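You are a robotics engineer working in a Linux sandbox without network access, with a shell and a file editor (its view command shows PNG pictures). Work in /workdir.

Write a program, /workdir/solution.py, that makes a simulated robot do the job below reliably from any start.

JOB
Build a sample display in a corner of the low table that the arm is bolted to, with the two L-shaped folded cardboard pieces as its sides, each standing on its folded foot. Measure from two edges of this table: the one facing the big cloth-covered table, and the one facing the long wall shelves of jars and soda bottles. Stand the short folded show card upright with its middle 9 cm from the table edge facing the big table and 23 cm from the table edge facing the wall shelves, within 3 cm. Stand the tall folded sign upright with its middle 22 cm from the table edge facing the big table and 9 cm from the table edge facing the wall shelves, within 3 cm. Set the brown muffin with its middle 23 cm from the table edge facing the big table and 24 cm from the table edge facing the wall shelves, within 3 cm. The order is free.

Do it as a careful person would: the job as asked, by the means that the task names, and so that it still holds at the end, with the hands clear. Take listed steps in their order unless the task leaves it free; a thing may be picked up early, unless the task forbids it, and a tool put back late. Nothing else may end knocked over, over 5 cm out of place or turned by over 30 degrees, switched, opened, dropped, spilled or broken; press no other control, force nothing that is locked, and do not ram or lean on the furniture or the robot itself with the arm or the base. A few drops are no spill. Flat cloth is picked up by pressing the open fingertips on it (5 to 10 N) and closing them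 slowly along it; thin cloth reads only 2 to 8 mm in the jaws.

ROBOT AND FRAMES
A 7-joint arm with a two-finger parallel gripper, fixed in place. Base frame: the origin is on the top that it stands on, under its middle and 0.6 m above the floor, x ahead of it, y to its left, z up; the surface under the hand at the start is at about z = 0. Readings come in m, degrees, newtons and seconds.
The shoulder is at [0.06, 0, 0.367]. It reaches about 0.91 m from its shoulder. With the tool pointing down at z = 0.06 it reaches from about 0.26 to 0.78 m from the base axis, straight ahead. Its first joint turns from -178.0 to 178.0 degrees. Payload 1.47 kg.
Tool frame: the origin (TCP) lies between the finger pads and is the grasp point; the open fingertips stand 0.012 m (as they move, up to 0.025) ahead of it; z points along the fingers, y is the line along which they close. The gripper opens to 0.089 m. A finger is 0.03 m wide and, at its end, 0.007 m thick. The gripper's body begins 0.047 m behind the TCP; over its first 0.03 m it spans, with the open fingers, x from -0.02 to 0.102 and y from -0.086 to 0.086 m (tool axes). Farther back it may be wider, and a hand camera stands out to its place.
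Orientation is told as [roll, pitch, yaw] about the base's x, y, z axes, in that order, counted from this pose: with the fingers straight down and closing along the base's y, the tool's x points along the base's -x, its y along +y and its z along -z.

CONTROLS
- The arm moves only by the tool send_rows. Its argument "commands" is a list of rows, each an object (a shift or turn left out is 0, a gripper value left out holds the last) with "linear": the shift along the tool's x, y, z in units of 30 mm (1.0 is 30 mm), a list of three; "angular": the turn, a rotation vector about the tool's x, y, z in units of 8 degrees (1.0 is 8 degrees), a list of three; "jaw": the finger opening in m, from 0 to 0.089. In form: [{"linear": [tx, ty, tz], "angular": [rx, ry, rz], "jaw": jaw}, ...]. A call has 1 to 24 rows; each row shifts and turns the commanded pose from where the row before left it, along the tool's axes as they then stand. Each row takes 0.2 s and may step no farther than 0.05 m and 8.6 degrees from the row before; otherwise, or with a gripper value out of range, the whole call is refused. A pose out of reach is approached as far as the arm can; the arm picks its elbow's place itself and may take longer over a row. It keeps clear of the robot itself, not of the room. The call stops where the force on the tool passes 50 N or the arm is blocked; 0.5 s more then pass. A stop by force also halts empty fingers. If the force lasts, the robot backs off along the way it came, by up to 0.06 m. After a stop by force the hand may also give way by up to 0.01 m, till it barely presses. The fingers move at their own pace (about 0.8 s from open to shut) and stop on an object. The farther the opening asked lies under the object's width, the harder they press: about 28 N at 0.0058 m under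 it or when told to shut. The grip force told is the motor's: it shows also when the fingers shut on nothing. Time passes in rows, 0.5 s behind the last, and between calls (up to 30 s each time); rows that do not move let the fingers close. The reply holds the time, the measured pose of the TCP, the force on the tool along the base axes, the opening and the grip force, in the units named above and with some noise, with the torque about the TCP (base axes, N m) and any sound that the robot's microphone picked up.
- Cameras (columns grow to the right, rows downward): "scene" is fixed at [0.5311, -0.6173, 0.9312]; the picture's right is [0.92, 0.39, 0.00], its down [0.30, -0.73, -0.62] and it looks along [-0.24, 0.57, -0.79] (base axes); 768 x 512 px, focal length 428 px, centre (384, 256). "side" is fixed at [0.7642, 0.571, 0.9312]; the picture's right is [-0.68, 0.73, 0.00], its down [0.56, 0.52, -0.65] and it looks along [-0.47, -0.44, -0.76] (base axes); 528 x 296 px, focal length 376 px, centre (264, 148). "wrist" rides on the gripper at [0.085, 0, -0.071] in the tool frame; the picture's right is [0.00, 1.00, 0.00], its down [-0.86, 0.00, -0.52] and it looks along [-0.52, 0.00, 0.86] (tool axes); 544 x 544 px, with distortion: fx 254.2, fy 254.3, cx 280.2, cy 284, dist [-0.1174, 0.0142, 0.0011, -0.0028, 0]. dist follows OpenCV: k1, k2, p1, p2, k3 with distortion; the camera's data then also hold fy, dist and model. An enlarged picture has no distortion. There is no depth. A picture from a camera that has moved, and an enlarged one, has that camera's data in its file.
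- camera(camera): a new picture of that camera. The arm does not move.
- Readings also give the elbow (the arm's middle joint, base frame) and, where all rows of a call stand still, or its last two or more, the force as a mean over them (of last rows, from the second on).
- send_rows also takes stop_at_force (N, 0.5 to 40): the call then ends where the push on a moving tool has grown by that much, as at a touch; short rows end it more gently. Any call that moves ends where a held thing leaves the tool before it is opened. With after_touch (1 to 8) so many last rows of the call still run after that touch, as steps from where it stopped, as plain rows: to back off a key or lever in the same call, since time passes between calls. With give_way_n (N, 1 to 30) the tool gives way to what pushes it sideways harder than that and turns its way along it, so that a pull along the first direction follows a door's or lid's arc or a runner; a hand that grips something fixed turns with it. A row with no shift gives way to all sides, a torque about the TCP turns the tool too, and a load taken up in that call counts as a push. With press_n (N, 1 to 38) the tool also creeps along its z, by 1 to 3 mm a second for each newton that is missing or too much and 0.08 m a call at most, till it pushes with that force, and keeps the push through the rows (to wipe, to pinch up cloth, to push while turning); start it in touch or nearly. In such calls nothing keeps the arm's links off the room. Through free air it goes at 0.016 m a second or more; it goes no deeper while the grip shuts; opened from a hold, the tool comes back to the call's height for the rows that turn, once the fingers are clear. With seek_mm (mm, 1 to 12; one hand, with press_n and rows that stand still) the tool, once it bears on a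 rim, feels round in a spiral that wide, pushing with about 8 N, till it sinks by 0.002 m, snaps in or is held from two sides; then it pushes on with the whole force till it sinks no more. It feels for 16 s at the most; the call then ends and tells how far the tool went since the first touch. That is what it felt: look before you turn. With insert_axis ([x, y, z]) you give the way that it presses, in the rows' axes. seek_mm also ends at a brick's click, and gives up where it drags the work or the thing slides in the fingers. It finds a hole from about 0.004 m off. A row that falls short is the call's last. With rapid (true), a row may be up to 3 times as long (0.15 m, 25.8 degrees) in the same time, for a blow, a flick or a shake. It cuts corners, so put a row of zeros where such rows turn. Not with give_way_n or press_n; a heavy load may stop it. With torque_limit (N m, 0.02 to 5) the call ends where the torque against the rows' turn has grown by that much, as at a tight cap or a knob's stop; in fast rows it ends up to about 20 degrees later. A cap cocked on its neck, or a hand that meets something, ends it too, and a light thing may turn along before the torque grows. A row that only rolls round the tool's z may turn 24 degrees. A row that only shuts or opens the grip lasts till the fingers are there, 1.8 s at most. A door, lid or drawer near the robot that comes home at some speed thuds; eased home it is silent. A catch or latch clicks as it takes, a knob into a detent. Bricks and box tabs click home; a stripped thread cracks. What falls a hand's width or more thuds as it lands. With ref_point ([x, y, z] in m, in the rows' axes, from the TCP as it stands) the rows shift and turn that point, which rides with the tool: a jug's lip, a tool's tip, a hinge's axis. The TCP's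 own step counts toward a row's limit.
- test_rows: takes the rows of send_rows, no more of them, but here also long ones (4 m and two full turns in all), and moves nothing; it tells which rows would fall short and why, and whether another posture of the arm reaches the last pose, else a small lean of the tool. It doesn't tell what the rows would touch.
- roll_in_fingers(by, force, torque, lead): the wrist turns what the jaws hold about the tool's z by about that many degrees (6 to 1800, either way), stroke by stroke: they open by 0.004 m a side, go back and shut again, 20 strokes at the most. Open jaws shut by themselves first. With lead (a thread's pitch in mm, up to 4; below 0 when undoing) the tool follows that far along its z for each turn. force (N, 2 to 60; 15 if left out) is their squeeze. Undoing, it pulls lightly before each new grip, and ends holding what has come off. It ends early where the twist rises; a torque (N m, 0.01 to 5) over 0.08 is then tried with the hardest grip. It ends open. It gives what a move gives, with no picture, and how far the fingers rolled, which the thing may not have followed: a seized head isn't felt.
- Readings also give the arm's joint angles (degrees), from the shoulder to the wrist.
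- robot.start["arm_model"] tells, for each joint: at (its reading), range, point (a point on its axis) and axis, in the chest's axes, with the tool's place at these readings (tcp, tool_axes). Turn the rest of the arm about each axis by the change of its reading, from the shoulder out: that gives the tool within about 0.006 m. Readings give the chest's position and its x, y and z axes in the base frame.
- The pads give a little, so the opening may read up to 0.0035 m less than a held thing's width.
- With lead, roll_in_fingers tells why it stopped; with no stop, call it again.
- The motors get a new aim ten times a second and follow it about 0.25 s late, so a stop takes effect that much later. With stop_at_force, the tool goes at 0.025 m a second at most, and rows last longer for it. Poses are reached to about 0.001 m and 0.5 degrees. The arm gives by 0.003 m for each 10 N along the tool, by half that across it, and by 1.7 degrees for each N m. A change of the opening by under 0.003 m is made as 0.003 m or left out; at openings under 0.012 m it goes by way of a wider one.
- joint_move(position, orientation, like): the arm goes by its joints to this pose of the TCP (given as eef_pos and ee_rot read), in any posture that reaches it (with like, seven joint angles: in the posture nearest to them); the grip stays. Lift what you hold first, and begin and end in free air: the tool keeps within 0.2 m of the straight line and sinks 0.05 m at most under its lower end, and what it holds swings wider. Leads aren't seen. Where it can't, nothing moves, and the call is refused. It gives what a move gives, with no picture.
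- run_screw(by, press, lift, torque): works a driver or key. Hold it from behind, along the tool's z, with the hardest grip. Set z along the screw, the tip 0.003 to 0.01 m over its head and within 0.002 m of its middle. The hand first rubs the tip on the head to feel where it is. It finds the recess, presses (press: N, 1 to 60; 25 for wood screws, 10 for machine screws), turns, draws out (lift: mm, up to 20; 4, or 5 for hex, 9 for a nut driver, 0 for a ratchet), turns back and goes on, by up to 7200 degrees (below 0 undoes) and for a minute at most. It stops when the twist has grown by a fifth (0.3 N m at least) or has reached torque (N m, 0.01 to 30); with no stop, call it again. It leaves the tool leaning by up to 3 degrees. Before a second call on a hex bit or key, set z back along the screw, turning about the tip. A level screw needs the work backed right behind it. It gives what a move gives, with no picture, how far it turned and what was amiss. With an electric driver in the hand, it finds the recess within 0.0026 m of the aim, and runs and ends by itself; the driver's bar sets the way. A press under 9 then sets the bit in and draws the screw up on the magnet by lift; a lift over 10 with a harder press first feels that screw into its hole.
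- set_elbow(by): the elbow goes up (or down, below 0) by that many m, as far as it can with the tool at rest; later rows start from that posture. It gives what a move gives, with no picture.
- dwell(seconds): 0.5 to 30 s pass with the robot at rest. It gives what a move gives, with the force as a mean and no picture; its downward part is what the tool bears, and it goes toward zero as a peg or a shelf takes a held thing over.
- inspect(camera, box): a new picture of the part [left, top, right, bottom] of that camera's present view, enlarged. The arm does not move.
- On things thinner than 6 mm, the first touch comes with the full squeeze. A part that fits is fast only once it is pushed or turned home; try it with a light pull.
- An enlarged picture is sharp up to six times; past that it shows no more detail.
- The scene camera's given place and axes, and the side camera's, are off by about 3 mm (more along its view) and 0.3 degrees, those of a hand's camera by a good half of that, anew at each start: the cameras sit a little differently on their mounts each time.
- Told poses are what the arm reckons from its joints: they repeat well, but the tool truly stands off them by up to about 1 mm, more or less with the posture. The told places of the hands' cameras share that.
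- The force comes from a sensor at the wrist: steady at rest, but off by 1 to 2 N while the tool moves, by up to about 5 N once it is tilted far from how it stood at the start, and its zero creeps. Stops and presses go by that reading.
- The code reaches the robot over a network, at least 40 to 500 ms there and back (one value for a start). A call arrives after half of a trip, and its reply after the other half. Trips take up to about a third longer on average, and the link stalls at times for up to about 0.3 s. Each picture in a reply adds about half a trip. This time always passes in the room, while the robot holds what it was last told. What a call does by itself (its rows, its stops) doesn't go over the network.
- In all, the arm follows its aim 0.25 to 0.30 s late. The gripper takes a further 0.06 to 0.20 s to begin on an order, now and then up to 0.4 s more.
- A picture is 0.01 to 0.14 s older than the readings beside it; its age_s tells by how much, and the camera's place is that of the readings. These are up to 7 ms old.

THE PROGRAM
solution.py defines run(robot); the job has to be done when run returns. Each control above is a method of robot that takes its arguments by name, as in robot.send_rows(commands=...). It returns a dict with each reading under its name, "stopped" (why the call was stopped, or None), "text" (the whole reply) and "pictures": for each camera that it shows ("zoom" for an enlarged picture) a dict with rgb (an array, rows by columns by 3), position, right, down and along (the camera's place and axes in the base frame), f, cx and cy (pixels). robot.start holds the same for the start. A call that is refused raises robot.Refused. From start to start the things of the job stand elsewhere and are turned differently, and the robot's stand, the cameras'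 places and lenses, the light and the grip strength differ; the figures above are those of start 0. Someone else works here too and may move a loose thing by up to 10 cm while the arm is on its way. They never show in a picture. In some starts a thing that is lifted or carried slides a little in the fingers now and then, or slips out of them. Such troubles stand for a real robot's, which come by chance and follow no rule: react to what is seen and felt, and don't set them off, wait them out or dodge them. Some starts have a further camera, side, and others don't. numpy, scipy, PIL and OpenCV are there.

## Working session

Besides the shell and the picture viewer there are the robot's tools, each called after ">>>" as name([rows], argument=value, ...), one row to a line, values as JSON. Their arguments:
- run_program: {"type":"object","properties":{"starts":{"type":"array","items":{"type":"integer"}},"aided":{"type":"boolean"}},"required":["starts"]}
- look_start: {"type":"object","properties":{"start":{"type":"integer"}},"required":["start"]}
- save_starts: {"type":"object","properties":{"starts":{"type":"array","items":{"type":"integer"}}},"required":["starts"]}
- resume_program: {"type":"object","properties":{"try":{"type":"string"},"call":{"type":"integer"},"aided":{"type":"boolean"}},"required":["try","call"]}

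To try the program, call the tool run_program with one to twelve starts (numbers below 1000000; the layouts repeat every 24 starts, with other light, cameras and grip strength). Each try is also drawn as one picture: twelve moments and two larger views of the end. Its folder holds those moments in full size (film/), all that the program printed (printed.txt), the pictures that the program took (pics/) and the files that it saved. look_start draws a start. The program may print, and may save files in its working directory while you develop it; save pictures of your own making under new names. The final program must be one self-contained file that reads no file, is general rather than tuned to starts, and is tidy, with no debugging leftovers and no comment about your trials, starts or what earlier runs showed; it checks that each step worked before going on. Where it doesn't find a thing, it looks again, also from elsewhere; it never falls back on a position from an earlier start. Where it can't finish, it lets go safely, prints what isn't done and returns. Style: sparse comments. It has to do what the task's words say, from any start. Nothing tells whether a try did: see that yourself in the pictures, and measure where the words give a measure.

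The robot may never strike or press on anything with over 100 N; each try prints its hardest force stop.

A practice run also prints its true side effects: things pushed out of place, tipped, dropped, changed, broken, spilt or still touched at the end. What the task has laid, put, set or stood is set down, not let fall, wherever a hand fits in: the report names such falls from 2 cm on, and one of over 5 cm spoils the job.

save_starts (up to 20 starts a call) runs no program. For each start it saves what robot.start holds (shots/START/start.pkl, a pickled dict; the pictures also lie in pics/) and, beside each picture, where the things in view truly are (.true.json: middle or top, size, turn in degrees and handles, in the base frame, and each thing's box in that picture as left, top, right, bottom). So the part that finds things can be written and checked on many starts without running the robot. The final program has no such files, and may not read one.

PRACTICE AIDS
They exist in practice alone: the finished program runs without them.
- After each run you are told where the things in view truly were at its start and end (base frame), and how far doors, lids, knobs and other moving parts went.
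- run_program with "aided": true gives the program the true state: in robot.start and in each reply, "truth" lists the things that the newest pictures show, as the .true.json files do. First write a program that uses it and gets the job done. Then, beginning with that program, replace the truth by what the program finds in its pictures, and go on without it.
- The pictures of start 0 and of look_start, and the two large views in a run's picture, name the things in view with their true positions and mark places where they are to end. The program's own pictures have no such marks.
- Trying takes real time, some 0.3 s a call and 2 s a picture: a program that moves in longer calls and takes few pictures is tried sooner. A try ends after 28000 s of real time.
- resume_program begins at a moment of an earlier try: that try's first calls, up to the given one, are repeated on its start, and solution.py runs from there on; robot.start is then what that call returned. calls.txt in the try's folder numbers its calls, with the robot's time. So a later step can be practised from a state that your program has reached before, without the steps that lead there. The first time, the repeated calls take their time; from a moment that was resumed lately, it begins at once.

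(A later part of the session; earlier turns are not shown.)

View /workdir/runs/016_start267/film.png

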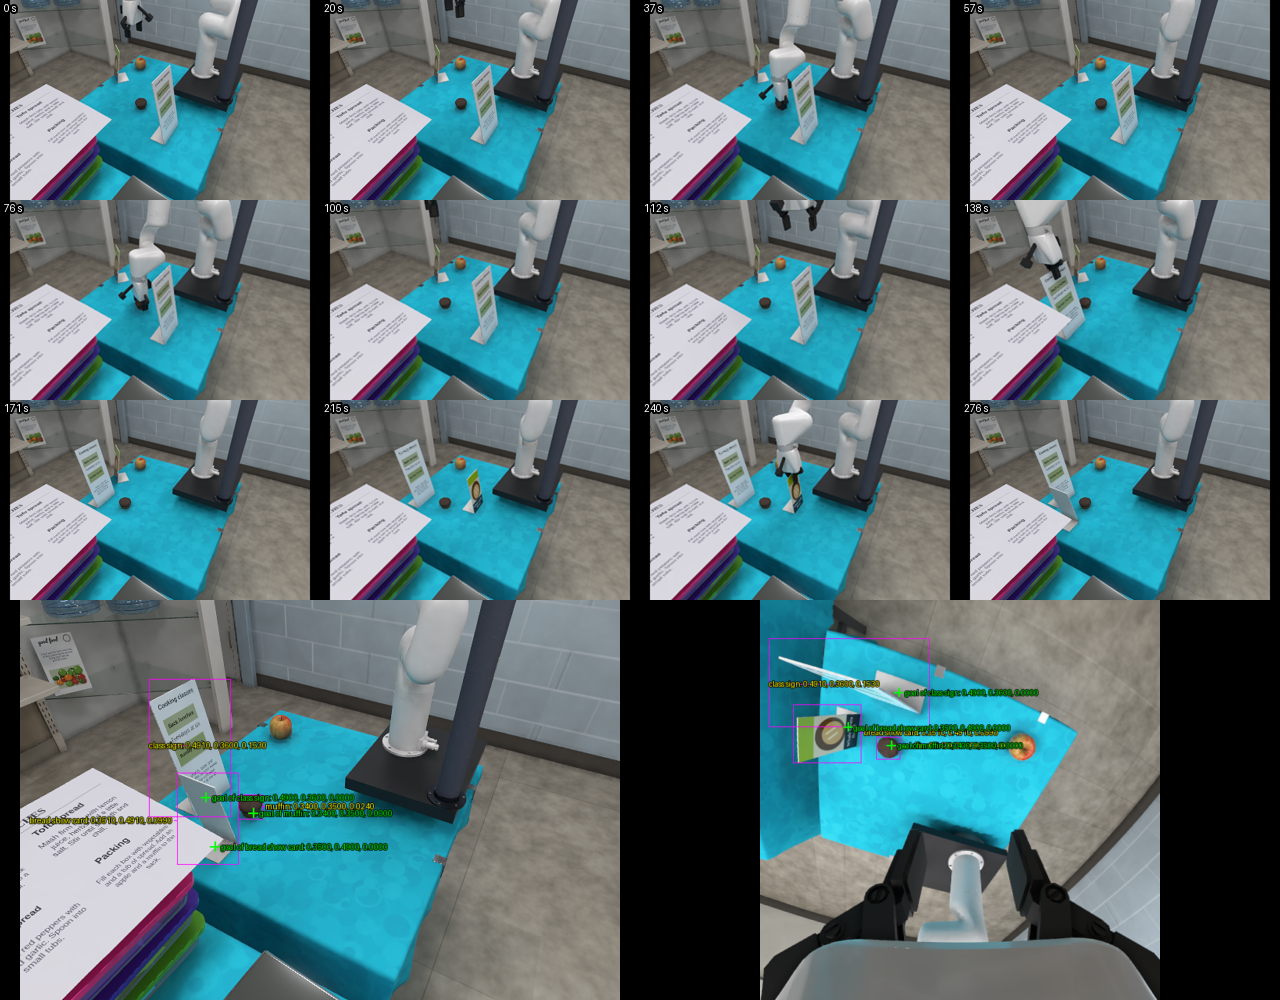

